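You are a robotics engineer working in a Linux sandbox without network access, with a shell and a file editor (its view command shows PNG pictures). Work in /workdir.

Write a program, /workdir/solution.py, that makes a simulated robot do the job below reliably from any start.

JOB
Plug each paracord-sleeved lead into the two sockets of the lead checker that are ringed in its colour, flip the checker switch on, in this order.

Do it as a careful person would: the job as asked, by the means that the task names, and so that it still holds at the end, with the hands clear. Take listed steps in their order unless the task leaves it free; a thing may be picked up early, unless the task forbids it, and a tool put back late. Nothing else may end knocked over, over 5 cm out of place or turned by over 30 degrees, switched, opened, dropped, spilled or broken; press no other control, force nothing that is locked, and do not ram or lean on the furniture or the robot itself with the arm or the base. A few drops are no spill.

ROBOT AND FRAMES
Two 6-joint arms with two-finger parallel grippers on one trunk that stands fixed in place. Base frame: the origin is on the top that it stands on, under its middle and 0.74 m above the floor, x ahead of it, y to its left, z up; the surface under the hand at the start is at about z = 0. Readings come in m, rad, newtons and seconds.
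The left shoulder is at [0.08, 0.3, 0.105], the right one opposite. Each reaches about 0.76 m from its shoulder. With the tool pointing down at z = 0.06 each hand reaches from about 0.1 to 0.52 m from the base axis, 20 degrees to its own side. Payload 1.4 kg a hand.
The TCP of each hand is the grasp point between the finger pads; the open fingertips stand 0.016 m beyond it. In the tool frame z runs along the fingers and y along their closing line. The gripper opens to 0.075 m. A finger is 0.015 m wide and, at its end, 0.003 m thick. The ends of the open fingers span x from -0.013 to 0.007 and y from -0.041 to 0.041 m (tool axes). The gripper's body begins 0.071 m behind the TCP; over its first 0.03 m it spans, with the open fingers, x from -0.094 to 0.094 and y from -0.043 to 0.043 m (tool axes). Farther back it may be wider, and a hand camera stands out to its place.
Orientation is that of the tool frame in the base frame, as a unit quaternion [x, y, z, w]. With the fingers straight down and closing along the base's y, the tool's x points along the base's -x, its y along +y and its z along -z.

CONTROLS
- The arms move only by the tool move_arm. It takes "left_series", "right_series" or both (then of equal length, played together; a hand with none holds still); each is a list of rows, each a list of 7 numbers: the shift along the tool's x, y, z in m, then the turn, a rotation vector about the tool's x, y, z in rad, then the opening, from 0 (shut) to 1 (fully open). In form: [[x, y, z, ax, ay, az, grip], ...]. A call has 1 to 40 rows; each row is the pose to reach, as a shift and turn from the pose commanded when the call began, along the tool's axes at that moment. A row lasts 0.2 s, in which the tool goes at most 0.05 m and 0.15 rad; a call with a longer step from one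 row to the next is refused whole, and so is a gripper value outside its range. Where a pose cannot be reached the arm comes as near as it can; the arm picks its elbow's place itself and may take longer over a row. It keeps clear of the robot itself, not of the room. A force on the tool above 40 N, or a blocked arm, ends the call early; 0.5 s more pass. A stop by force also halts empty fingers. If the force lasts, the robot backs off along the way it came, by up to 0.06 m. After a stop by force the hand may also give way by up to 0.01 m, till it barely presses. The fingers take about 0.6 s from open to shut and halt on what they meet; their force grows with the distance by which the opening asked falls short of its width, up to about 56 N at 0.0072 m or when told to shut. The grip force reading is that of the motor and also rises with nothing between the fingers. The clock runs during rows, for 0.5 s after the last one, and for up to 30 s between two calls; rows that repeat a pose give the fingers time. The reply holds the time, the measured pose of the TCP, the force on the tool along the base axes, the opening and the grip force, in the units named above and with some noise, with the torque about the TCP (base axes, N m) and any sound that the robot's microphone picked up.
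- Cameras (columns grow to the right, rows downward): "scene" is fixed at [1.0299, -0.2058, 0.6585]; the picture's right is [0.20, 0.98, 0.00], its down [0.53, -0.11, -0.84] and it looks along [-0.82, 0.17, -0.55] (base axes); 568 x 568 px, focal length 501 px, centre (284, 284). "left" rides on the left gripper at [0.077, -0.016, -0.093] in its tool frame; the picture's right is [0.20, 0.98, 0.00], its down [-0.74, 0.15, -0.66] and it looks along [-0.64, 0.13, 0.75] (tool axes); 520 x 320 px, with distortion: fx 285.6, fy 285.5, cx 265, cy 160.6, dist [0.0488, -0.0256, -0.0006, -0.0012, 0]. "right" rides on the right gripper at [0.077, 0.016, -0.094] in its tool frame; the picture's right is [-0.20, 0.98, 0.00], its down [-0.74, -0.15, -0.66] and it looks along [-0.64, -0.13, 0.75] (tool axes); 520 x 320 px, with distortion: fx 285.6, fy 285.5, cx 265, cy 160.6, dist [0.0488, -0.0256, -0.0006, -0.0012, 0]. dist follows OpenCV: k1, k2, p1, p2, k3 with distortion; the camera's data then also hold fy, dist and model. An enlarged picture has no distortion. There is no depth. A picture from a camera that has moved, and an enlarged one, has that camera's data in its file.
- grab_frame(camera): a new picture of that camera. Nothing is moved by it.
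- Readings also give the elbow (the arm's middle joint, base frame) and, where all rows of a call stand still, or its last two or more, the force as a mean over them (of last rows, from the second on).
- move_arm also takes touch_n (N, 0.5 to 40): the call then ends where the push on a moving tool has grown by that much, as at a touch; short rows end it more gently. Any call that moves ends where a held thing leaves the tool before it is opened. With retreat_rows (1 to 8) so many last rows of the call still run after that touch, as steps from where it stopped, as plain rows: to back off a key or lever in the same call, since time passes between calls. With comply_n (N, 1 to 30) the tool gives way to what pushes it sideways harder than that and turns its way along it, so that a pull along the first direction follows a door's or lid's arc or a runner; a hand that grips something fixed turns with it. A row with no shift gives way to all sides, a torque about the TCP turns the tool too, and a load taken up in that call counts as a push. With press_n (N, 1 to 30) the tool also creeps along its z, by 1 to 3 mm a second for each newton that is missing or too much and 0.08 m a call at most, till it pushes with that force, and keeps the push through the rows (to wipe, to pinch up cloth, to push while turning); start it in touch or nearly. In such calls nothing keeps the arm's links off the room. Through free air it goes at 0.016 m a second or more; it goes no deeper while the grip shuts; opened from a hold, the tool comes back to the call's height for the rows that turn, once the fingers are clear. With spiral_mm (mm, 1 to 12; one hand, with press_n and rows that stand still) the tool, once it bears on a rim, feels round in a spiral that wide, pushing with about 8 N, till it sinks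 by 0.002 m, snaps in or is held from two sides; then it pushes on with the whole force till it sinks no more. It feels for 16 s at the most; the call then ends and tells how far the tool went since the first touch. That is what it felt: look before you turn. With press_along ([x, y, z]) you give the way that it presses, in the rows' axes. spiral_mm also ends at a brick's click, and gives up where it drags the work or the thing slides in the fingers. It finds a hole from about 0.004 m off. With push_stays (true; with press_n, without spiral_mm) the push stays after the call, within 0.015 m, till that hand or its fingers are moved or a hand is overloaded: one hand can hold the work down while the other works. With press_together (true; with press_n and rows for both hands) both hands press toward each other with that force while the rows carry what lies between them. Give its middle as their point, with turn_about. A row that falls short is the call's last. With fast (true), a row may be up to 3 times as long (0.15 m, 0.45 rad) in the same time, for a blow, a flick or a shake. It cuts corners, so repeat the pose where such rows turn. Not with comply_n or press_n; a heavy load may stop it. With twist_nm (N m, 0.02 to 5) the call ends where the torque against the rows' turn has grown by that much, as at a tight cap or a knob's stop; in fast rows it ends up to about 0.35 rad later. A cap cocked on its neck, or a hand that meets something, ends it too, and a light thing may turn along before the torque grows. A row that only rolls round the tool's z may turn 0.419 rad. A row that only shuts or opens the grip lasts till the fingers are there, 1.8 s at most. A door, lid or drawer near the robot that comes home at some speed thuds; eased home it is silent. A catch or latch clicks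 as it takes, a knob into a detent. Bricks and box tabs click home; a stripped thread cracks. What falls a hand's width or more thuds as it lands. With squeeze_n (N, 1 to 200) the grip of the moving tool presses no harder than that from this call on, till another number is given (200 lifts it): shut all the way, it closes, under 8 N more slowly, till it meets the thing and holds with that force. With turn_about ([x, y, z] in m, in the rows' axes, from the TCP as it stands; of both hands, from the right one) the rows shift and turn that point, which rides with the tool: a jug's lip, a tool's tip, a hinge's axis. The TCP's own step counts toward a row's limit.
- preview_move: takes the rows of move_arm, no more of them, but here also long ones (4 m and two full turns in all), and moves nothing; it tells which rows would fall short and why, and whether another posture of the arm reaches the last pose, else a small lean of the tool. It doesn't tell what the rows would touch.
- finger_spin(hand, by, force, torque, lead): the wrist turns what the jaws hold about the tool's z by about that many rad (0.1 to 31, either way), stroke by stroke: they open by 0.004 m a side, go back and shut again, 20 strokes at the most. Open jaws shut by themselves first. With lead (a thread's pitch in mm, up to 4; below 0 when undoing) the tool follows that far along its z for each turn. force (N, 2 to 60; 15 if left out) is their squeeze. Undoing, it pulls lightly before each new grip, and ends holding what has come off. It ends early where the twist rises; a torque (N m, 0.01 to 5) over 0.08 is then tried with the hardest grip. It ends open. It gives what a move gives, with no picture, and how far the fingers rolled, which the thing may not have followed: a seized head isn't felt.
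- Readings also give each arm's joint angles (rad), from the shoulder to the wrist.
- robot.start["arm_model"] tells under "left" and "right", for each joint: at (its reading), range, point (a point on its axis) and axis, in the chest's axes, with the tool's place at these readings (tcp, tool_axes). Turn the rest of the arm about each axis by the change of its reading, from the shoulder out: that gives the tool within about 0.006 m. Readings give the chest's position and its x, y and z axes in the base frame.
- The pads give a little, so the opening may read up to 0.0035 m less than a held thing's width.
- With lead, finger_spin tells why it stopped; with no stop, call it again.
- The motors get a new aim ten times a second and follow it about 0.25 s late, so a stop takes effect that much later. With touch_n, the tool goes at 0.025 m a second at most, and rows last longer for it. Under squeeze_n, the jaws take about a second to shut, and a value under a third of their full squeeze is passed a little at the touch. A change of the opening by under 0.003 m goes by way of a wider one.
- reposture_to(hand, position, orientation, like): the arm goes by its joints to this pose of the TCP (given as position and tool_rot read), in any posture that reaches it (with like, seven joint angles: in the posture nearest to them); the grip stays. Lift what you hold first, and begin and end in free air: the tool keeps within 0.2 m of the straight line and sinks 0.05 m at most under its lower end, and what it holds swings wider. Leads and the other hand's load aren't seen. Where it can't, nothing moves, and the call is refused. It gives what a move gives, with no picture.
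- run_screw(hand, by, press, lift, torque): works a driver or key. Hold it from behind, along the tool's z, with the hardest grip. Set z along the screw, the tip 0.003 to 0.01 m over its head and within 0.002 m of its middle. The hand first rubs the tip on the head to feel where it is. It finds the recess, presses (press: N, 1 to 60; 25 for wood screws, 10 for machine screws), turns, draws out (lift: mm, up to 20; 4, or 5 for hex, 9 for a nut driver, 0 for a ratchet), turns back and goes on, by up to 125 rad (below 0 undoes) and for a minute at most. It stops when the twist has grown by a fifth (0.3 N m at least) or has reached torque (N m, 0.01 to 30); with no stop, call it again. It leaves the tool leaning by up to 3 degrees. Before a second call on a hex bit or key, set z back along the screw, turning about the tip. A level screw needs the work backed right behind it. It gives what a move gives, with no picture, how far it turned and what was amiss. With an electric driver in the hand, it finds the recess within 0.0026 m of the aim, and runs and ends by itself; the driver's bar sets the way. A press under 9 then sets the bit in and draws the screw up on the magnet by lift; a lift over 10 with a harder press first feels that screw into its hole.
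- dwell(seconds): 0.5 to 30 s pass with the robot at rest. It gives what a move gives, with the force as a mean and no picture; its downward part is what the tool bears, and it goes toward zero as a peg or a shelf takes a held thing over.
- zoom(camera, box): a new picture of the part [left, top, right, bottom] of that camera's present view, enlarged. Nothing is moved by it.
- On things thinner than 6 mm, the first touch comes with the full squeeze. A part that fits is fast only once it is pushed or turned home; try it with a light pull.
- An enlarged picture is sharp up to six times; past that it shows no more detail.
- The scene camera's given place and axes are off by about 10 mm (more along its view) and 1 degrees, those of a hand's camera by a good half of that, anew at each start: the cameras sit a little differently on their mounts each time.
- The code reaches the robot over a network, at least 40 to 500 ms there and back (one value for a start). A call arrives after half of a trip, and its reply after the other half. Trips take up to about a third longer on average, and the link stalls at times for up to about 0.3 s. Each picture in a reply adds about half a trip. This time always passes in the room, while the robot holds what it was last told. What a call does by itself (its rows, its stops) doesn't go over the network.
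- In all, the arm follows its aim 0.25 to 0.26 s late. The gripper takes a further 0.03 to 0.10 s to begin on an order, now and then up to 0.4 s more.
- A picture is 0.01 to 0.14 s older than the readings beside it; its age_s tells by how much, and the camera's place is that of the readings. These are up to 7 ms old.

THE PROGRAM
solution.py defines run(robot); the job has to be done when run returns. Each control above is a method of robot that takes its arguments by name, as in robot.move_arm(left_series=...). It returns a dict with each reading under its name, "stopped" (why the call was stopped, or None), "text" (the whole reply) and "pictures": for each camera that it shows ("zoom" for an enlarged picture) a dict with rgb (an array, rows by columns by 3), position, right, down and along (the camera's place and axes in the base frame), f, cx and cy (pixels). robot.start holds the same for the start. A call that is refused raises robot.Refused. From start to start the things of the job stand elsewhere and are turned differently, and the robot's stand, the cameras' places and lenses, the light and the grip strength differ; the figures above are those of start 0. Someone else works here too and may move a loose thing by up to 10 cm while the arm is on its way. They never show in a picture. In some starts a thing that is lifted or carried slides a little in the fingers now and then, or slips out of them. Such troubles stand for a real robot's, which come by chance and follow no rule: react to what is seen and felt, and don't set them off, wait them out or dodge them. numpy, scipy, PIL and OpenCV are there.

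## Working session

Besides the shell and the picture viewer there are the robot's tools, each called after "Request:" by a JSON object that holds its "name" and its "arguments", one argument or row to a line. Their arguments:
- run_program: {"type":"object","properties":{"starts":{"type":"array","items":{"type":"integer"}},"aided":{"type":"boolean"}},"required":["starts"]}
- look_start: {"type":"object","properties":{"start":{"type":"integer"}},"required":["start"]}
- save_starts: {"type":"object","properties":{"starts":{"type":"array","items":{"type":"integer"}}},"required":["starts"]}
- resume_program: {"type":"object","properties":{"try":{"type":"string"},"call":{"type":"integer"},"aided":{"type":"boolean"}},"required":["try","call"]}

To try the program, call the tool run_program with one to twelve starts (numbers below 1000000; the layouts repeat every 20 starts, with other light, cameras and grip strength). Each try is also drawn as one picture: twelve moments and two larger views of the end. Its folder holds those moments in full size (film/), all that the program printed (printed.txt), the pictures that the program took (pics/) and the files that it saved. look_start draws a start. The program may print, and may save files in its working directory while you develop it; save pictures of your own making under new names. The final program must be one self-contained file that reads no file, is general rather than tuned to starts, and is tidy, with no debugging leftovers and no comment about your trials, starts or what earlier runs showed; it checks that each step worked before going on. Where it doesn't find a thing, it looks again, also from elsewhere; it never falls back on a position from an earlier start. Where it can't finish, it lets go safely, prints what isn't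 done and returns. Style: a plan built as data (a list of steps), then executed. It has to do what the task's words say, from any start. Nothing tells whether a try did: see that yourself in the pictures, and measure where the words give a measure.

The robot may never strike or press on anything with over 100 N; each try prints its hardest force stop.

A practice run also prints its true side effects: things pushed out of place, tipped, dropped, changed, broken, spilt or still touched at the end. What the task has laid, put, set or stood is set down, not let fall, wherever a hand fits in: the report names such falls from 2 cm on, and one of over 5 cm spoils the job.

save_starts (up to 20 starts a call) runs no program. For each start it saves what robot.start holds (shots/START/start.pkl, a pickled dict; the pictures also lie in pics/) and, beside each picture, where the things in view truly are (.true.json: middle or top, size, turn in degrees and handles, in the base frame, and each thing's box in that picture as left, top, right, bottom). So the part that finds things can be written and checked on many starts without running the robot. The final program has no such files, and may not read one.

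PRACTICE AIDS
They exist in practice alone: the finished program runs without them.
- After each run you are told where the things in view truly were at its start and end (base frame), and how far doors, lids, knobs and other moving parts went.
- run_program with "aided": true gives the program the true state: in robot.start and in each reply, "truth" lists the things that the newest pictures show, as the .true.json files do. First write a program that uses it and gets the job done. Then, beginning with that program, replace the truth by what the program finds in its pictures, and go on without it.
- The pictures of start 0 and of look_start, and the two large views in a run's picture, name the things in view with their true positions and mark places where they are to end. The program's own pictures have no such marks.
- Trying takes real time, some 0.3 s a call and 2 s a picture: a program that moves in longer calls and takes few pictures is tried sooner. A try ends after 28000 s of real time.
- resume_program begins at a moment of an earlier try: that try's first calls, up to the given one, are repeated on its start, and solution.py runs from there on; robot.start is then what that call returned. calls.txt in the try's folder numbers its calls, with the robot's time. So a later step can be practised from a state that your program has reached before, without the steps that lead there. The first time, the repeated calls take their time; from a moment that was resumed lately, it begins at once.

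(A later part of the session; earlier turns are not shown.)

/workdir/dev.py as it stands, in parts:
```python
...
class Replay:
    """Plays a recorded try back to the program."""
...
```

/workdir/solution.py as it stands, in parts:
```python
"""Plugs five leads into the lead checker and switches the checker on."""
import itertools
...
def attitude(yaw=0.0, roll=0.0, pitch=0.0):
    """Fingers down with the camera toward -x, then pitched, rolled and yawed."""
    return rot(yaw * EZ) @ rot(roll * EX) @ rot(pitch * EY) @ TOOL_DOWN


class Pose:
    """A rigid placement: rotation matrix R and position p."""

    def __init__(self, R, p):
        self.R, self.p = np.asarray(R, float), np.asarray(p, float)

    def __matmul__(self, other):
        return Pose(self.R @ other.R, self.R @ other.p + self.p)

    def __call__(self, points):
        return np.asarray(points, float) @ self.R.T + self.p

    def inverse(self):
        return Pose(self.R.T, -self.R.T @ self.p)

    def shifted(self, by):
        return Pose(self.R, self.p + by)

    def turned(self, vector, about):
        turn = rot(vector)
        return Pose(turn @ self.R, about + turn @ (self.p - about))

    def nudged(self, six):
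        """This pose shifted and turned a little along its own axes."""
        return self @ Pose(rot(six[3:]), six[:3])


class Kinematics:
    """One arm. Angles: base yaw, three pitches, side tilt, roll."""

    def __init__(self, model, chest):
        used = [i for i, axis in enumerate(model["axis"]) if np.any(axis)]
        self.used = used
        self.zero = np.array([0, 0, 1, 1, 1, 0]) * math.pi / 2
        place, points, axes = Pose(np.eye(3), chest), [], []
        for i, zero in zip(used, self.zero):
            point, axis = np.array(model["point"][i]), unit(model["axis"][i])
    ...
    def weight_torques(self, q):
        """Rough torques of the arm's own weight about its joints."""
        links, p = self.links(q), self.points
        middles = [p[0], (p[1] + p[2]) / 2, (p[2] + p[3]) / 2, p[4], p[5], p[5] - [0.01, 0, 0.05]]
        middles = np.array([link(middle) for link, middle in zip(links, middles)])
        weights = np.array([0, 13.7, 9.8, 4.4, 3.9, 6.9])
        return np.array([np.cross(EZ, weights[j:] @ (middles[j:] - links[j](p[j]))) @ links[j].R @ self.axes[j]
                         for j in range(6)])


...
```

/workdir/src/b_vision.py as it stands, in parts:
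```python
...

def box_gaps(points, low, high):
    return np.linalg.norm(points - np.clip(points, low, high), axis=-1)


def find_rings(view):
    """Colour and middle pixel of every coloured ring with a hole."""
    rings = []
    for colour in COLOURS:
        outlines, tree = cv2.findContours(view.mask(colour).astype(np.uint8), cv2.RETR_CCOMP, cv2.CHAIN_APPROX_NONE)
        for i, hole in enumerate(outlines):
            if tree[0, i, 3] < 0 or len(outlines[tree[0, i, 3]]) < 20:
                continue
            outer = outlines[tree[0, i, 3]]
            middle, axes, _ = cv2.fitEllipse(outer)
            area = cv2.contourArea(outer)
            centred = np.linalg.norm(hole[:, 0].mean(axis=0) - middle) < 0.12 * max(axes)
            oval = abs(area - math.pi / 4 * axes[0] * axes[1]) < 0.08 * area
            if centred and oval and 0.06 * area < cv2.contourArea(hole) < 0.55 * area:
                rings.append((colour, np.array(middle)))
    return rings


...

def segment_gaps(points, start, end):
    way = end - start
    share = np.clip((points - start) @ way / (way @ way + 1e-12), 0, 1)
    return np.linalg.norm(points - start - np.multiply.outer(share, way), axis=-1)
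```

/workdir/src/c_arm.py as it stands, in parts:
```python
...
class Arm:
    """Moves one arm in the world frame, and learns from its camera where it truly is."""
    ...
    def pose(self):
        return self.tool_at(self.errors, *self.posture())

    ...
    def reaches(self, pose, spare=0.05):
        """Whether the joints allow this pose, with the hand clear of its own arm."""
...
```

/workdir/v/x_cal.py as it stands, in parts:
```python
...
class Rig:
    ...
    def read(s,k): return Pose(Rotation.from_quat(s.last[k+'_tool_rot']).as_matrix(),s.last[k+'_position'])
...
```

```bash
cd /workdir && cat src/d_job.py src/y_dev.py src/z_exp1.py dev.py tile.py
```

```text
# ---------------------------------------------------------------- the job

KNOB_Z = 0.079


class Bench:
    """The robot at the checker: what it knows of the scene, and the steps of the job."""

    def __init__(self, robot):
        self.robot = robot
        self.arms = [Arm(robot, side) for side in SIDES]
        self.scene = Lens.of(robot.start["pictures"]["scene"])
        self.gain = white_balance(robot.start["pictures"]["scene"])
        self.colours, self.kinds = [], {}
        self.filled = set()
        self.tiles = []

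    def look(self, point=None, radius=None):
        return photograph(self.robot, "scene", self.scene, self.gain, point, radius)

    def park(self):
        for arm in self.arms:
            arm.park()

    # -- finding the checker

    def find_checker(self):
        """Finds the sockets and makes the checker's frame the world frame."""
        self.park()
        view = self.look()
        blue = cv2.morphologyEx(view.mask("blue"), cv2.MORPH_OPEN, np.ones((5, 5))).astype(np.uint8)
        _, _, stats, middles = cv2.connectedComponentsWithStats(blue)
        spots = view.on_level(middles[1:], CASE_HIGH[2])
        between = np.mean([arm.base for arm in self.arms], axis=0)
        for index in np.argsort(-stats[1:, cv2.CC_STAT_AREA] * (np.linalg.norm(spots - between, axis=1) < 0.6))[:3]:
            view = self.look(spots[index], 0.24)
            rings = sorted(find_rings(view), key=lambda ring: ring[1][0])
            if sorted(colour for colour, _ in rings) == sorted(2 * COLOURS):
                break
        else:
            raise Setback("the checker's ten sockets are not in sight")
        colours = [colour for colour, _ in rings]
        places = view.on_level(np.array([pixel for _, pixel in rings]), SOCKET_Z)
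        along = places[-1] - places[0]
        rough = Pose(rot(math.atan2(-along[0], along[1]) * EZ), places.mean(axis=0) * [1, 1, 0])
        view.pose = rough.inverse() @ self.scene.pose
        if register(view, colours, (0.02, 0.02)) is None:
            raise Setback("the checker does not look as expected")
        lens = self.scene.at(view.pose)
        close = [photograph(self.robot, "scene", lens, self.gain, np.array([-0.035, y, 0.055]), 0.1)
                 for y in (-0.13, 0, 0.13)]
        marks = [checker_marks(view, colours, 4) for view in close]
        fit = least_squares(lambda x: np.concatenate(
            [soften(m.errors(v.at(lens.pose.nudged(0.01 * x))) / 0.5) for m, v in zip(marks, close)] + [x]),
            np.zeros(6), method="lm")
        pose = lens.pose.nudged(0.01 * fit.x)
        for view in close:
            view.pose = pose
        self.scene, self.colours = self.scene.at(pose), colours
        self.kinds = {colour: self.socket_kind(close, colour) for colour in COLOURS}
        for arm in self.arms:
            arm.origin = rough.inverse() @ arm.origin

    def sockets(self, colour):
        return [i for i, ring in enumerate(self.colours) if ring == colour]

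    def socket_kind(self, views, colour):
        """Which size of plug a colour's sockets take, by the bright collar round their bores."""
        turns = np.linspace(0, 2 * math.pi, 32, endpoint=False)[:, None]
        circle = np.cos(turns) * EY + np.sin(turns) * EZ
        large, small = (sum(sample(view.value, view.project(socket + radius * circle)).mean()
                            for socket in SOCKETS[self.sockets(colour)] for view in views if view.shows(socket, 30))
                        for radius in (0.0042, 0.0027))
        return LARGE if large > small else SMALL

    # -- finding the leads

    def survey(self):
        """New pictures of the whole table."""
        self.park()
        origin = self.arms[0].origin
        self.tiles = [self.look(origin([x, y, 0]), 0.2) for x in (0.24, 0.48) for y in (-0.36, -0.12, 0.12, 0.36)]

    def on_table(self, eye, places):
        """Which places, as seen from the eye, are within the arms' range and not a plug in its socket."""
        free = np.min([np.linalg.norm(places - arm.base, axis=1) for arm in self.arms], axis=0) < 0.68
        rays = unit(places - eye)
        for socket, x in itertools.product(self.filled, (0.005, 0.015, 0.025)):
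            free &= np.linalg.norm(np.cross(rays, SOCKETS[socket] + x * EX - eye), axis=1) > 0.009
        return free

    def loose_plugs(self, views, colour):
        """The plugs of a colour that lie on the table, the clearest first."""
        plugs = []
        for view in views:
            def wanted(places):
                new = np.all([np.linalg.norm(places - plug.centre, axis=1) > 0.011
                              for plug in plugs if plug.score > 0.85] + [view.shows(places, 10)], axis=0)
                return new & self.on_table(view.pose.p, places)
            plugs += find_plugs(view, colour, self.kinds[colour], wanted)
        return distinct(plugs)[:len(set(self.sockets(colour)) - self.filled)]

    # -- learning where the hands truly are

    def viewpoint(self, arm, eye, target, ray):
        """The tool pose with the camera at the eye and the target on this ray of its picture."""
        way, sight = TOOL_DOWN @ arm.camera.R @ unit(ray), unit(target - eye)
        pitch = math.atan2(way[2], way[0]) - math.asin(np.clip(sight[2] / math.hypot(way[0], way[2]), -1, 1))
        way = rot(pitch * EY) @ way
        R = attitude(yaw=math.atan2(sight[1], sight[0]) - math.atan2(way[1], way[0]), pitch=pitch)
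        return Pose(R, eye - R @ arm.camera.p)

    def checker_viewpoints(self, arm, count):
        """Poses, as unlike as can be, from which the hand's camera sees the sockets."""
        side, poses = np.sign(arm.base[1]), []
        for x, y, z, back, across in itertools.product((0.1, 0.16, 0.22), np.arange(-0.02, 0.36, 0.06),
                                                       (0.17, 0.21, 0.25), (0.1, 0.17), (-0.3, 0.3)):
            target = np.array([0, side * np.clip(y - back, -0.12, 0.12), 0.045])
            pose = self.viewpoint(arm, np.array([x, side * y, z]), target, (across, -0.28, 1))
            if pose.p[2] > 0.12 and arm.reaches(pose, 0.13):
                poses.append(pose)
        if not poses:
            raise Setback(f"the {arm.side} hand cannot look at the sockets")
        angles = np.array([arm.angles_for(pose, rounds=0) for pose in poses])
        chosen = [np.argmin([np.linalg.norm(pose.p - [0.1, side * 0.15, 0.2]) for pose in poses])]
        while len(chosen) < min(count, len(poses)):
            chosen.append(np.linalg.norm(angles[:, None] - angles[chosen], axis=2).min(axis=1).argmax())
        return [poses[i] for i in chosen]

    def learn_arm(self, side):
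        """Calibrates an arm by the checker, the plugs and its own fingertips in its camera."""
        arm = self.arms[SIDES.index(side)]
        arm.opening, seen = FULL_OPENING, 0
        for pose in self.checker_viewpoints(arm, 9):
            if arm.reaches(pose):
                arm.travel(pose)
                view = arm.look()
                marks = register(view, self.colours, (0.025, 0.05) if seen < 2 else (0.008, 0.02))
                if marks is not None and (seen or len(find_rings(view)) > 1):
                    arm.remember(view, marks, 0.8)
                    arm.calibrate()
                    seen += 1
        if seen < 4:
            raise Setback(f"the {side} camera saw too little of the checker")
        plugs = [plug for colour in COLOURS for plug in self.loose_plugs(self.tiles, colour) if plug.score > 0.8]
        fingers, inward = [], -np.sign(arm.base[1])
        for reach, swing, turn in ((0.4, 0.55, -0.6), (0.3, 0.1, 0.9), (0.24, -0.2, -0.5), (0.22, 0.1, 0.1)):
            place = arm.base + reach * heading(inward * swing) + 0.125 * EZ
            arm.travel(arm.leaned(Pose(attitude(yaw=inward * (swing + turn)), place)))
            self.sight_plugs(arm, arm.look(), plugs)
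            view = photograph(self.robot, side, arm.lens.at(arm.mount), arm.gain, 0.01 * EZ, 0.042)
            fingers.append(view)
        points = finger_corners(arm.width)
        pixels = find_finger_corners(fingers, fingers[0], points)
        if pixels is None:
            raise Setback(f"the {side} fingertips were not found")
        arm.corners = (fingers[0].at(arm.mount), points, pixels)
        arm.calibrate()
        arm.park()

    def sight_plugs(self, arm, view, plugs):
        """Takes plugs whose places the scene camera gave as landmarks for the hand's camera."""
        for plug in plugs:
            if view.shows(plug.centre, 30) and view.depth(plug.centre) < 0.35:
                seen = fit_plug([view], plug, np.array([.004, .004, .0001, .05, .01]), (0.005, 0.003, 0.0015))
                if seen.score > 0.7:
                    marks = Marks(np.array([plug.centre] * 2), view.project([seen.centre] * 2), np.eye(2))
                    arm.remember(view, marks, 0.0008 * view.f / view.depth(plug.centre))


# ---- development harness
import pickle as _pickle, time as _time, traceback as _tb, os as _os
np.set_printoptions(precision=2,suppress=True,linewidth=200)
_LOG=None
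def log(*a):
    if _LOG is None: print(*a)
    else: print(*a,file=_LOG,flush=True)
class Rec:
    def __init__(s,robot):
        s.r=robot;s.start=robot.start;s.Refused=robot.Refused;s.n=0;s.f=open('calls.pkl','wb');s.truth=robot.start.get('truth');s.clock=0
        _pickle.dump(dict(robot.start),s.f)
    def __getattr__(s,name):
        def call(**kw):
            s.n+=1
            try: r=getattr(s.r,name)(**kw)
            except s.r.Refused as e:
                _pickle.dump((name,kw,str(e)),s.f);log(s.n,'REFUSED',e);raise
            d=dict(r);d['pictures']={k:{a:b for a,b in p.items() if a!='rgb'} for k,p in r['pictures'].items()}
            _pickle.dump((name,kw,d),s.f);s.f.flush();s.last=r
            if r['pictures']: s.truth=r.get('truth')
            s.clock=r.get('clock',s.clock)
            if name!='zoom':
                x={k:v for k,v in r.items() if v is not None and not k.startswith(('left_','right_','chest','text','clock','truth','pictures')) and 'joints allow' not in k}
                if x: log(f'  [{s.n}]',x)
            return r
        return call
def harness(main):
    def run(robot):
        global _LOG,REC
        _LOG=open('log.txt','w');REC=Rec(robot);t=_time.time()
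        try: main(REC)
        except Exception: log(_tb.format_exc());print('CRASH')
        log('real',_time.time()-t,'cpu',_time.process_time())
    return run
def main(robot):
    b=Bench(robot);b.find_checker();log(b.colours,b.kinds);b.survey()
    for s in SIDES: b.learn_arm(s)
    for a in b.arms: log(a.side,len(a.sightings),a.errors*1000)
    log('calls',robot.n)
run=harness(main)
import pickle,sys,time,json,glob
for f in sorted(glob.glob('/workdir/src/[a-w]_*.py')): exec(compile(open(f).read(),f,'exec'))
from tile import tile
np.set_printoptions(precision=4,suppress=True,linewidth=170)
def mkview(p,gain=np.ones(3)):
    p=dict(p)
    if p['rgb'].ndim<3:p['rgb']=cv2.imdecode(p['rgb'],1)
    v=View(p,gain);v.raw=np.ascontiguousarray(p['rgb'][...,::-1]);return v
def dots(im,px,col,r=0):
    for u in np.atleast_2d(px):
        if np.abs(u).max()<1e4: cv2.circle(im,(int(round(u[0])),int(round(u[1]))),r,col,-1)
ORDER='yellow teal red purple green purple yellow green red teal'.split()
KIND=dict(yellow=LARGE,red=LARGE,purple=LARGE,teal=SMALL,green=SMALL)
def true_plugs(T):
    o=[]
    for t in T:
        if t['name'].endswith(' plug'):
            c=t['name'].split()[0];k=KIND[c];a=heading(np.radians(t['yaw']+90))
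            o.append(Plug(c,k,np.array(t['centre'])-a*(k[1]-0.010)/2,a))
    return o
class Replay:
    """Plays a recorded try back to the program."""
    class Refused(Exception): pass
    def __init__(s,d):
        d=glob.glob(f'/workdir/runs/{d}')[0];f=open(d+'/calls.pkl','rb');s.start=pickle.load(f);s.calls=[];s.n=0;s.dir=d;s.clock=0;s.truth=s.start.get('truth')
        try:
            while True:s.calls.append(pickle.load(f))
        except EOFError: pass
        files=iter(sorted(glob.glob(d+'/pics/*_zoom.png'),key=lambda p:int(p.split('/')[-1].split('_')[0])))
        s.files={i+1:next(files,None) for i,c in enumerate(s.calls) if c[0]=='zoom' and not isinstance(c[2],str)}
    def pic(s,n): return dict(s.calls[n-1][2]['pictures']['zoom'],rgb=cv2.imread(s.files[n])[...,::-1])
    def __getattr__(s,name):
        def call(**kw):
            n,k,r=s.calls[s.n];s.n+=1
            assert n==name,(s.n,n,name)
            if isinstance(r,str): raise s.Refused(r)
            if n=='zoom': r=dict(r,pictures={'zoom':s.pic(s.n)});s.truth=r.get('truth')
            s.last=r;s.clock=r.get('clock',s.clock)
            return r
        return call
def bgr(v): return np.ascontiguousarray((np.clip(v.rgb,0,1)*255).astype(np.uint8)[...,::-1])
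import sys,cv2,numpy as np
def tile(ims,cols,out,scale=1.0,names=None):
    ims=[cv2.imread(i) if isinstance(i,str) else i for i in ims]
    if scale!=1: ims=[cv2.resize(i,None,fx=scale,fy=scale,interpolation=cv2.INTER_AREA if scale<1 else cv2.INTER_CUBIC) for i in ims]
    h=max(i.shape[0] for i in ims);w=max(i.shape[1] for i in ims)
    rows=(len(ims)+cols-1)//cols
    hs=[max(i.shape[0] for i in ims[r*cols:(r+1)*cols]) for r in range(rows)]
    o=np.zeros((sum(hs),cols*w,3),np.uint8)
    for k,i in enumerate(ims):
        y=sum(hs[:k//cols]);x=k%cols*w
        o[y:y+i.shape[0],x:x+i.shape[1]]=i if i.ndim==3 else i[...,None]
        if names: cv2.putText(o,str(names[k]),(x+3,y+13),0,0.45,(255,0,255),1)
    cv2.imwrite(out,o,[1,92])
if __name__=='__main__':
    import os
    tile(sys.argv[4:],int(sys.argv[2]),sys.argv[1],float(sys.argv[3]),[os.path.basename(a)[:-4] for a in sys.argv[4:]])
```

View /workdir/start0/pics/000_scene.png

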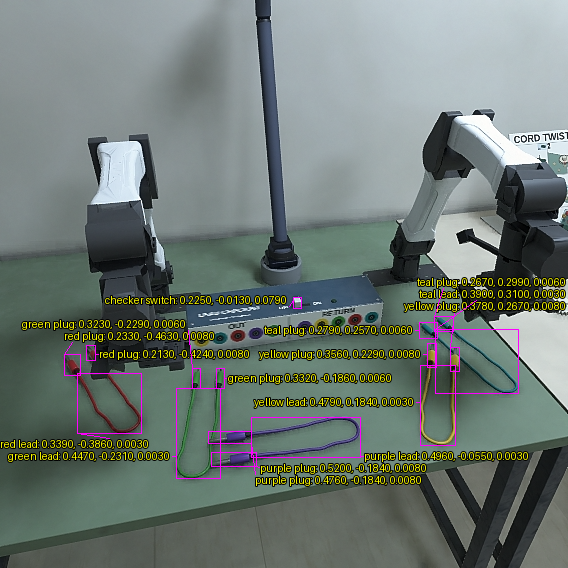

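Request:
{"name": "run_program", "arguments": {
  "starts": [0,2],
  "aided": true
}}

```text
start 0: the program ran to its end; ended at 131 s after 77 calls; force stops 0; side effects: none; picture: runs/005_start0/film.png
truly, at the start (base frame, m): yellow lead middle [0.479, 0.184, 0.003]; yellow plug middle [0.356, 0.229, 0.008], turned 60.0 degrees; yellow plug middle [0.378, 0.267, 0.008], turned 60.0 degrees; teal lead middle [0.39, 0.31, 0.003]; teal plug middle [0.279, 0.257, 0.006], turned 106.0 degrees; teal plug middle [0.267, 0.299, 0.006], turned 106.0 degrees; red lead middle [0.339, -0.386, 0.003]; red plug middle [0.233, -0.463, 0.008], turned 117.0 degrees; red plug middle [0.213, -0.424, 0.008], turned 117.0 degrees; purple lead middle [0.496, -0.055, 0.003]; purple plug middle [0.52, -0.184, 0.008], turned -180.0 degrees; purple plug middle [0.476, -0.184, 0.008], turned -180.0 degrees; green lead middle [0.447, -0.231, 0.003]; green plug middle [0.323, -0.229, 0.006], turned 79.0 degrees; green plug middle [0.332, -0.186, 0.006], turned 79.0 degrees; checker switch middle [0.225, -0.013, 0.079], slid to 0.0 (shut 0.0, open 0.018)
truly, at the end (base frame, m): yellow lead middle [0.479, 0.184, 0.003]; yellow plug middle [0.356, 0.229, 0.008], turned 60.0 degrees; yellow plug middle [0.378, 0.267, 0.008], turned 60.0 degrees; teal lead middle [0.39, 0.31, 0.003]; teal plug middle [0.279, 0.257, 0.006], turned 106.0 degrees; teal plug middle [0.267, 0.299, 0.006], turned 106.0 degrees; red lead middle [0.339, -0.386, 0.003]; red plug middle [0.233, -0.463, 0.008], turned 117.0 degrees; red plug middle [0.213, -0.424, 0.008], turned 117.0 degrees; purple lead middle [0.496, -0.055, 0.003]; purple plug middle [0.52, -0.184, 0.008], turned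 -180.0 degrees; purple plug middle [0.476, -0.184, 0.008], turned -180.0 degrees; green lead middle [0.447, -0.231, 0.003]; green plug middle [0.323, -0.229, 0.006], turned 79.0 degrees; green plug middle [0.332, -0.186, 0.006], turned 79.0 degrees; checker switch middle [0.225, -0.013, 0.079], slid to 0.0 (shut 0.0, open 0.018)
truly, parts that move: checker switch slides from 0 (shut) to 18 (open) mm: 0 at the start, 0 to 0 on the way, 0 at the end

start 2: the program ran to its end; ended at 28 s after 33 calls; force stops 0; side effects: none; picture: runs/005_start2/film.png
truly, at the start (base frame, m): yellow lead middle [0.371, 0.379, 0.006]; yellow plug middle [0.252, 0.322, 0.008], turned 108.0 degrees; yellow plug middle [0.242, 0.364, 0.008], turned 105.0 degrees; teal lead middle [0.452, 0.383, 0.003]; teal plug middle [0.334, 0.412, 0.006], turned 66.0 degrees; teal plug middle [0.35, 0.453, 0.006], turned 66.0 degrees; red lead middle [0.413, -0.247, 0.003]; red plug middle [0.315, -0.335, 0.008], turned 122.0 degrees; red plug middle [0.292, -0.298, 0.008], turned 122.0 degrees; purple lead middle [0.403, 0.137, 0.003]; purple plug middle [0.459, 0.019, 0.008], turned -164.0 degrees; purple plug middle [0.417, 0.007, 0.008], turned -164.0 degrees; green lead middle [0.525, -0.053, 0.003]; green plug middle [0.435, -0.137, 0.006], turned 123.0 degrees; green plug middle [0.411, -0.1, 0.006], turned 123.0 degrees; checker switch middle [0.275, 0.087, 0.079], slid to 0.0 (shut 0.0, open 0.018)
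truly, at the end (base frame, m): yellow lead middle [0.371, 0.379, 0.006]; yellow plug middle [0.252, 0.322, 0.008], turned 108.0 degrees; yellow plug middle [0.242, 0.364, 0.008], turned 105.0 degrees; teal lead middle [0.452, 0.383, 0.003]; teal plug middle [0.334, 0.412, 0.006], turned 66.0 degrees; teal plug middle [0.35, 0.453, 0.006], turned 66.0 degrees; red lead middle [0.413, -0.247, 0.003]; red plug middle [0.315, -0.335, 0.008], turned 122.0 degrees; red plug middle [0.292, -0.298, 0.008], turned 122.0 degrees; purple lead middle [0.403, 0.137, 0.003]; purple plug middle [0.459, 0.019, 0.008], turned -164.0 degrees; purple plug middle [0.417, 0.007, 0.008], turned -164.0 degrees; green lead middle [0.525, -0.053, 0.003]; green plug middle [0.435, -0.137, 0.006], turned 123.0 degrees; green plug middle [0.411, -0.1, 0.006], turned 123.0 degrees; checker switch middle [0.275, 0.087, 0.079], slid to 0.0 (shut 0.0, open 0.018)
truly, parts that move: checker switch slides from 0 (shut) to 18 (open) mm: 0 at the start, 0 to 0 on the way, 0 at the end
CRASH
```

```bash
cd /workdir && cat runs/005_start0/log.txt; cat runs/005_start2/log.txt; ls runs/005_start0/pics | head -80 | tr '\n' ' '
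```

```text
['yellow', 'teal', 'red', 'purple', 'green', 'purple', 'yellow', 'green', 'red', 'teal'] {'red': (0.0075, 0.03), 'yellow': (0.0075, 0.03), 'green': (0.006, 0.014), 'teal': (0.006, 0.014), 'purple': (0.0075, 0.03)}
left 12 [ -6.6   -5.51  -1.49  -3.02 -27.98   3.03  -0.    13.01  -6.34 -22.04  37.18 -41.87  -2.37  -0.24   5.42   3.45  -3.01   3.29   0.79   0.48   4.58  10.12   1.32   3.57   1.97  -1.1 ]
right 14 [  6.88  -3.16  -2.06  -0.78 -21.74  19.74  -0.     5.28  -4.39  -2.11 -17.55 -30.5   -0.31   0.51   4.69   3.42  -6.42   1.95   0.31   0.5    5.83  14.9    1.23   0.17   0.82  -0.36]
calls 77
real 92.56433272361755 cpu 21.336110569
['yellow', 'teal', 'red', 'purple', 'green', 'purple', 'yellow', 'green', 'red', 'teal'] {'red': (0.0075, 0.03), 'yellow': (0.0075, 0.03), 'green': (0.006, 0.014), 'teal': (0.006, 0.014), 'purple': (0.0075, 0.03)}
Traceback (most recent call last):
  File "solution.py", line 1061, in run
    try: main(REC)
         ~~~~^^^^^
  File "solution.py", line 1067, in main
    for s in SIDES: b.learn_arm(s)
                    ~~~~~~~~~~~^^^
  File "solution.py", line 1004, in learn_arm
    raise Setback(f"the {side} camera saw too little of the checker")
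<run_path>.Setback: the left camera saw too little of the checker

real 24.037224531173706 cpu 2.913505269
000_left.json 000_left.png 000_right.json 000_right.png 000_scene.json 000_scene.png 004_zoom.json 004_zoom.png 005_zoom.json 005_zoom.png 006_zoom.json 006_zoom.png 007_zoom.json 007_zoom.png 008_zoom.json 008_zoom.png 009_zoom.json 009_zoom.png 010_zoom.json 010_zoom.png 011_zoom.json 011_zoom.png 012_zoom.json 012_zoom.png 013_zoom.json 013_zoom.png 015_zoom.json 015_zoom.png 016_zoom.json 016_zoom.png 017_zoom.json 017_zoom.png 020_zoom.json 020_zoom.png 022_zoom.json 022_zoom.png 025_zoom.json 025_zoom.png 027_zoom.json 027_zoom.png 030_zoom.json 030_zoom.png 032_zoom.json 032_zoom.png 035_zoom.json 035_zoom.png 037_zoom.json 037_zoom.png 040_zoom.json 040_zoom.png 043_zoom.json 043_zoom.png 044_zoom.json 044_zoom.png 046_zoom.json 046_zoom.png 047_zoom.json 047_zoom.png 050_zoom.json 050_zoom.png 052_zoom.json 052_zoom.png 054_zoom.json 054_zoom.png 055_zoom.json 055_zoom.png 060_zoom.json 060_zoom.png 062_zoom.json 062_zoom.png 065_zoom.json 065_zoom.png 067_zoom.json 067_zoom.png 070_zoom.json 070_zoom.png 072_zoom.json 072_zoom.png 075_zoom.json 075_zoom.png 
```

```bash
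cd /workdir && python3 tile.py v/a.jpg 4 0.45 runs/005_start0/pics/0{20,22,25,27,30,32,35,37,40,43,44,46,47,50,52,54}_zoom.png; ls runs/005_start2/pics/*.png | tail -8; python3 tile.py v/b.jpg 3 0.5 $(ls runs/005_start2/pics/*.png | tail -6); python3 -c "
import cv2;print(cv2.imread('/workdir/runs/005_start0/pics/020_zoom.png').shape)"
```

```text
runs/005_start2/pics/021_zoom.png
runs/005_start2/pics/023_zoom.png
runs/005_start2/pics/026_zoom.png
runs/005_start2/pics/028_zoom.png
runs/005_start2/pics/030_zoom.png
runs/005_start2/pics/033_zoom.png
runs/005_start2/pics/035_zoom.png
runs/005_start2/pics/037_zoom.png
(321, 520, 3)
```

View /workdir/v/a.jpg

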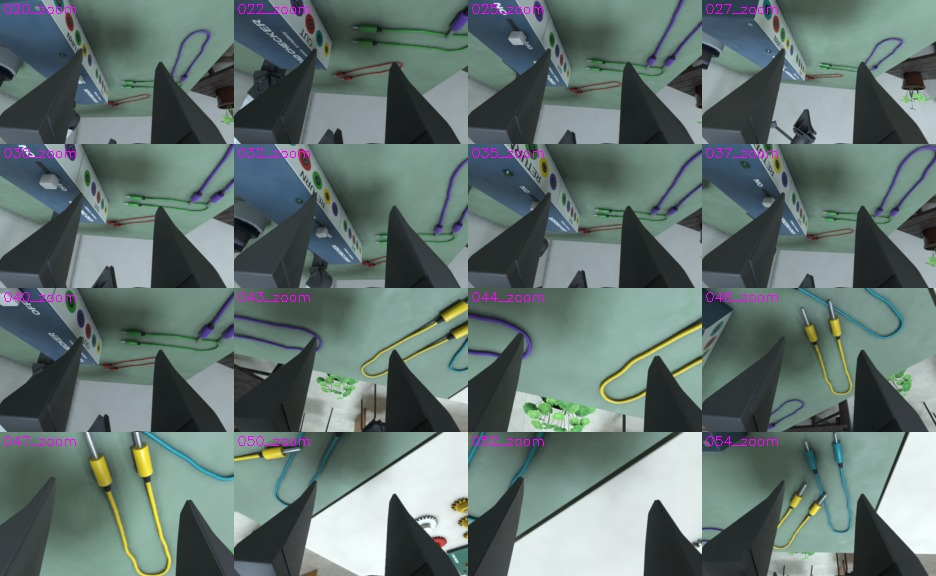

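View /workdir/v/b.jpg

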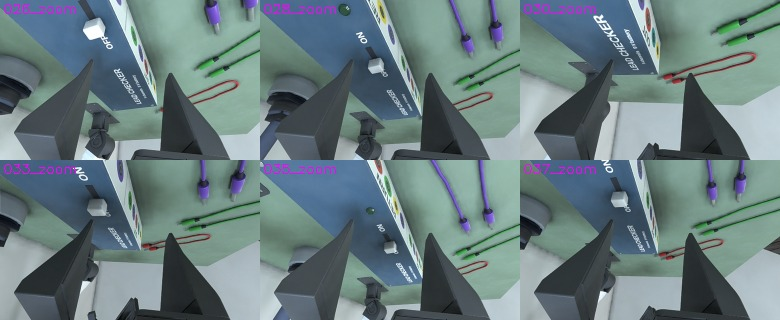

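```bash
cd /workdir && cat > t13.py <<'E'
exec(open('dev.py').read())
r=Replay('005_start0')
print(r.start['truth'][:3])
a=Arm(r,'left');k=a.kin
print(k.points,k.tcp,k.low,k.high,k.wrist,a.q,a.mount.p,a.mount.R)
import timeit
p=a.pose
print(timeit.timeit(lambda:a.reaches(p),number=200)/200)
print(r.calls[20][2]['text'][:1500])
E
python3 t13.py; ls runs/005_start0 runs/005_start0/film; head -30 runs/005_start0/calls.txt | cut -c1-150
```

```text
[{'name': 'yellow lead', 'centre': [0.479, 0.184, 0.003], 'corners': [[0.555, 0.163, 0.003], [0.407, 0.25, 0.007], [0.385, 0.212, 0.007], [0.54, 0.132, 0.003]], 'top_z': 0.008}, {'name': 'yellow plug', 'centre': [0.356, 0.229, 0.008], 'size': [0.015, 0.015, 0.07], 'yaw': 60.0, 'tilt': 90, 'foot_top_z': [0.0, 0.015]}, {'name': 'yellow plug', 'centre': [0.378, 0.267, 0.008], 'size': [0.015, 0.015, 0.07], 'yaw': 60.0, 'tilt': 91, 'foot_top_z': [0.0, 0.016]}]
[[0.0601 0.3    0.0642]
 [0.0801 0.3    0.1051]
 [0.0801 0.2999 0.3691]
 [0.3251 0.3    0.4291]
 [0.3646 0.3    0.3551]
 [0.3251 0.3    0.3198]] [0.281  0.3    0.1888] [-3.0194 -1.5359 -1.5359 -3.1067 -1.5359 -2.0595] [ 2.5831  2.0595  1.4835 -0.0349  1.5359  2.0595] [0.3251 0.3    0.3551] [-0.003   0.433  -0.3018 -0.1328 -0.0038  0.009 ] [ 0.0775 -0.0154 -0.0936] [[ 0.2015 -0.7391 -0.6428]
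 [ 0.9795  0.1519  0.1323]
 [-0.0001 -0.6562  0.7545]]
0.00030226441499962674
1.02 times; it has an f, cx and cy of its own
runs/005_start0:
calls.pkl
calls.txt
film
film.png
log.txt
pics
printed.txt
solution.py

runs/005_start0/film:
00_0s.png
01_11s.png
02_24s.png
03_31s.png
04_42s.png
05_59s.png
06_69s.png
07_84s.png
08_96s.png
09_102s.png
10_122s.png
11_131s.png
1 2.6 s move_arm
2 5.3 s move_arm
3 5.6 s zoom
4 6.2 s zoom
5 6.8 s zoom
6 7.3 s zoom
7 7.8 s zoom
8 8.6 s zoom
9 9.0 s zoom
10 9.6 s zoom
11 10.0 s zoom
12 10.5 s zoom
13 11.0 s zoom
14 11.6 s zoom
15 12.1 s zoom
16 17.0 s move_arm
17 17.4 s zoom
18 20.8 s move_arm
19 21.1 s zoom
20 24.0 s move_arm
21 24.4 s zoom
22 27.3 s move_arm
23 27.6 s zoom
24 30.5 s move_arm
25 30.8 s zoom
26 33.5 s move_arm
27 33.9 s zoom
28 36.6 s move_arm
29 37.0 s zoom
30 39.3 s move_arm
```

View /workdir/runs/005_start0/film.png

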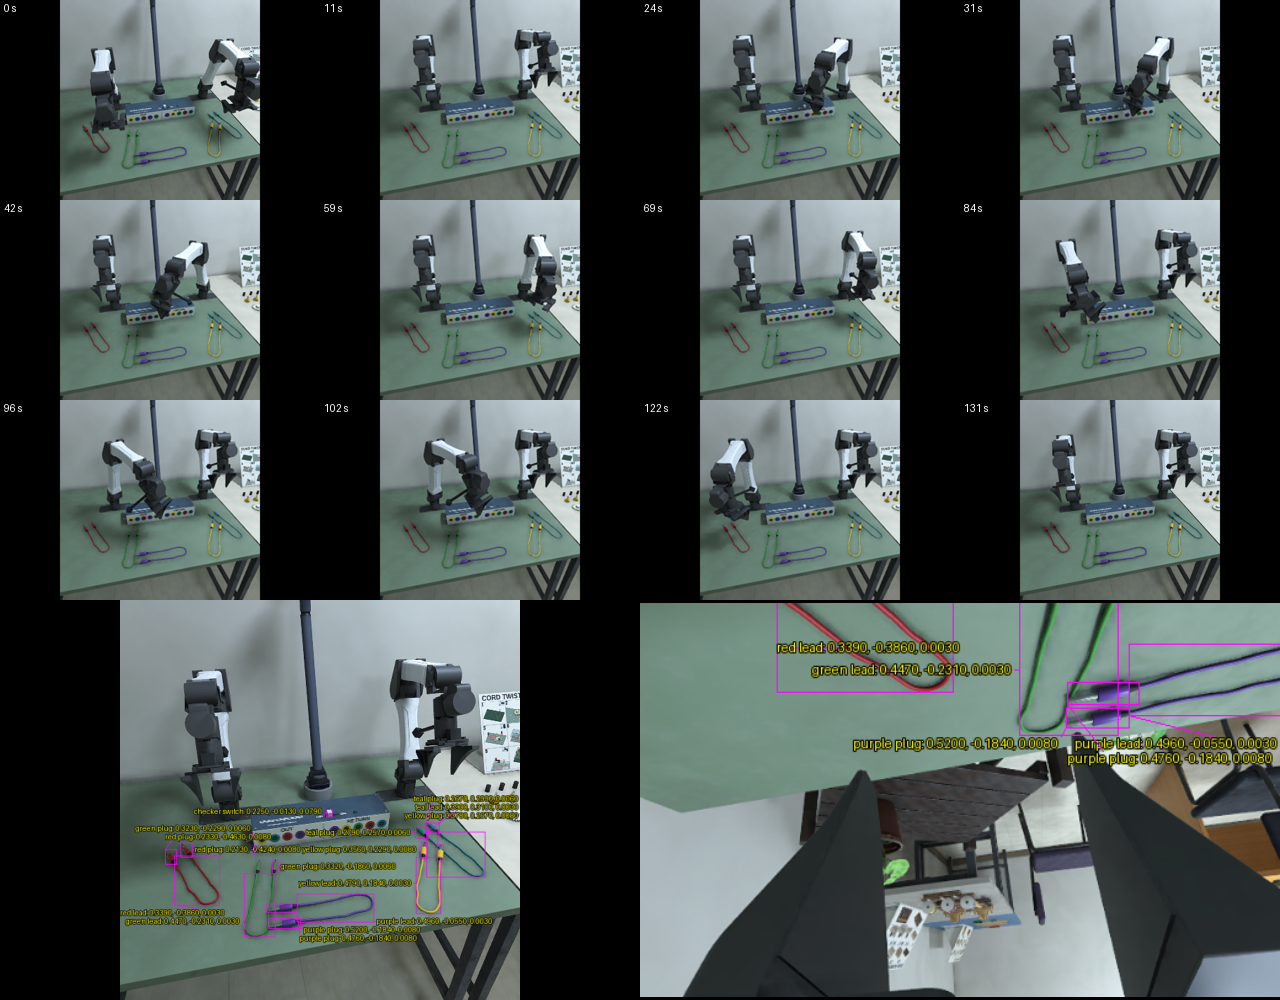

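```bash
cd /workdir && mkdir -p old && cp -r src old/src1 && cat > src/a_base.py <<'E'
"""Plugs five leads into the lead checker and switches the checker on."""
import itertools
import math

import cv2
import numpy as np
from scipy import ndimage
from scipy.optimize import least_squares
from scipy.spatial import cKDTree
from scipy.spatial.transform import Rotation

SIDES = ("left", "right")
EX, EY, EZ = np.eye(3)
TOOL_DOWN = np.diag([-1.0, 1.0, -1.0])


# ---------------------------------------------------------------- geometry
# These functions take one vector, angle or pose, or a stack of them.

def length(v):
    return np.linalg.norm(v, axis=-1)


def unit(v):
    v = np.asarray(v, float)
    return v / length(v)[..., None]


def scaled(amounts, vector):
    return np.asarray(amounts, float)[..., None] * vector


def rot(vector):
    return Rotation.from_rotvec(vector).as_matrix()


def rotvec(matrix):
    return Rotation.from_matrix(matrix).as_rotvec()


def rotated(matrix, vector):
    return (matrix @ np.asarray(vector, float)[..., None])[..., 0]


def wrap(angle):
    return (angle + math.pi) % (2 * math.pi) - math.pi


def heading(angle):
    return scaled(np.cos(angle), EX) + scaled(np.sin(angle), EY)


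def bearing(vector):
    return np.arctan2(vector[..., 1], vector[..., 0])


def grid(*axes):
    """Every combination of the values, as one flat array for each axis."""
    return [axis.ravel() for axis in np.meshgrid(*axes, indexing="ij")]


def segment_gaps(points, start, end):
    way = end - start
    share = np.sum((points - start) * way, axis=-1) / (np.sum(way * way, axis=-1) + 1e-12)
    return length(points - start - scaled(np.clip(share, 0, 1), way))


def box_gaps(points, low, high):
    return length(points - np.clip(points, low, high))


def attitude(yaw=0.0, roll=0.0, pitch=0.0):
    """Fingers down with the camera toward -x, then pitched, rolled and yawed."""
    return rot(scaled(yaw, EZ)) @ rot(scaled(roll, EX)) @ rot(scaled(pitch, EY)) @ TOOL_DOWN


class Pose:
    """A rigid placement: rotation matrix R and position p."""

    def __init__(self, R, p):
        self.R, self.p = np.asarray(R, float), np.asarray(p, float)
        if self.R.ndim != self.p.ndim + 1:
            stack = self.R.shape[:-2] or self.p.shape[:-1]
            self.R, self.p = self.R + np.zeros(stack + (3, 3)), self.p + np.zeros(stack + (3,))

    def __getitem__(self, index):
        return Pose(self.R[index], self.p[index])

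    def __matmul__(self, other):
        return Pose(self.R @ other.R, rotated(self.R, other.p) + self.p)

    def __call__(self, points):
        turned = np.asarray(points, float) @ self.R.swapaxes(-1, -2)
        return turned + (self.p[..., None, :] if np.ndim(points) > 1 else self.p)

    def inverse(self):
        back = self.R.swapaxes(-1, -2)
        return Pose(back, -rotated(back, self.p))

    def shifted(self, by):
        return Pose(self.R, self.p + by)

    def turned(self, vector, about):
        turn = rot(vector)
        return Pose(turn @ self.R, about + rotated(turn, self.p - about))

    def nudged(self, six):
        """This pose shifted and turned a little along its own axes."""
        return self @ Pose(rot(six[3:]), six[:3])


class Kinematics:
    """One arm. Angles: base yaw, three pitches, side tilt, roll."""

    def __init__(self, model, chest):
        used = [i for i, axis in enumerate(model["axis"]) if np.any(axis)]
        self.used = used
        self.zero = np.array([0, 0, 1, 1, 1, 0]) * math.pi / 2
        place, points, axes = Pose(np.eye(3), chest), [], []
        for i, zero in zip(used, self.zero):
            point, axis = np.array(model["point"][i]), unit(model["axis"][i])
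            points.append(place(point))
            axes.append(place.R @ axis)
            turn = rot(axis * (zero - model["at"][i]))
            place = place @ Pose(turn, point - turn @ point)
        self.points, self.tcp = np.array(points), place(model["tcp"])
        self.axes = np.array([EZ, EY, EY, EY, EX, EZ])
        self.signs = np.sign(np.sum(self.axes * axes, axis=1))
        ends = (np.array(model["range"])[used] - self.zero[:, None]) * self.signs[:, None]
        self.low, self.high = ends.min(axis=1), ends.max(axis=1)
        self.base = self.points[0] * [1, 1, 0]
        self.wrist = np.array([*self.points[5, :2], self.points[4, 2]])

    def angles(self, reading):
        return (np.array(reading)[self.used] - self.zero) * self.signs

    def links(self, q):
        out = []
        for point, axis, angle in zip(self.points, self.axes, np.transpose(q)):
            turn = rot(scaled(angle, axis))
            joint = Pose(turn, point - turn @ point)
            out.append(out[-1] @ joint if out else joint)
        return out

    def forward(self, q):
        return self.links(q)[-1] @ Pose(TOOL_DOWN, self.tcp)

    def solve(self, pose):
        """Joint angles for a tool pose; beyond the arm's length, those of the stretched arm."""
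        hand = pose.R @ TOOL_DOWN
        wrist = pose.p + hand @ (self.wrist - self.tcp) - self.base
        yaw = bearing(wrist)
        local = rot(scaled(-yaw, EZ)) @ hand
        tilt = -np.arcsin(np.clip(local[..., 1, 2], -1, 1))
        pitch = np.arctan2(local[..., 0, 2], local[..., 2, 2])
        roll = np.arctan2(local[..., 1, 0], local[..., 1, 1])
        shoulder, elbow, knuckle = self.points[1:4] - self.base
        drop = knuckle[2] - self.wrist[2]
        out = length(wrist[..., :2]) + drop * np.sin(pitch) - shoulder[0]
        up = wrist[..., 2] + drop * np.cos(pitch) - shoulder[2]
        upper, fore = length(elbow - shoulder), length(knuckle - elbow)
        cosine = np.clip((out ** 2 + up ** 2 - upper ** 2 - fore ** 2) / (2 * upper * fore), -1, 1)
        bend = np.arccos(cosine)
        first = np.arctan2(out, up) - np.arctan2(fore * np.sin(bend), upper + fore * cosine)
        second = bend - math.atan2(*(knuckle - elbow)[::2])
        return np.stack([yaw, first, second, pitch - first - second, tilt, roll], axis=-1)

    def margin(self, q):
        """How far, in rad, the nearest joint is from its end, or the elbow from nearly stretched."""
        return np.minimum(np.minimum(q - self.low, self.high - q).min(axis=-1), q[..., 2] + 1.1)

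    def weight_torques(self, q):
        """Rough torques of the arm's own weight about its joints."""
        links, p = self.links(q), self.points
        middles = [p[0], (p[1] + p[2]) / 2, (p[2] + p[3]) / 2, p[4], p[5], p[5] - [0.01, 0, 0.05]]
        middles = np.array([link(middle) for link, middle in zip(links, middles)])
        weights = np.array([0, 13.7, 9.8, 4.4, 3.9, 6.9])
        levers = [np.tensordot(weights[j:], middles[j:] - links[j](p[j]), 1) for j in range(6)]
        return np.stack([np.sum(np.cross(EZ, lever) * (link.R @ axis), axis=-1)
                         for lever, link, axis in zip(levers, links, self.axes)], axis=-1)
E
python3 - <<'E'
import re
s=open('/workdir/src/b_vision.py').read()
s=s[:s.index('\n\ndef segment_gaps')]
a=s.index('def box_gaps');b=s.index('def find_rings')
s=s[:a]+s[b:]
open('/workdir/src/b_vision.py','w').write(s)
E
tail -5 src/b_vision.py; python3 tile.py v/a.jpg 2 1 runs/005_start0/pics/0{47,20}_zoom.png runs/005_start0/film/0{2,8}*.png
```

```text
    kept = []
    for plug in sorted(plugs, key=lambda plug: -plug.score):
        if all(segment_gaps(plug.centre, other.tail, other.tip) > 1.3 * plug.radius for other in kept):
            kept.append(plug)
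    return kept
```

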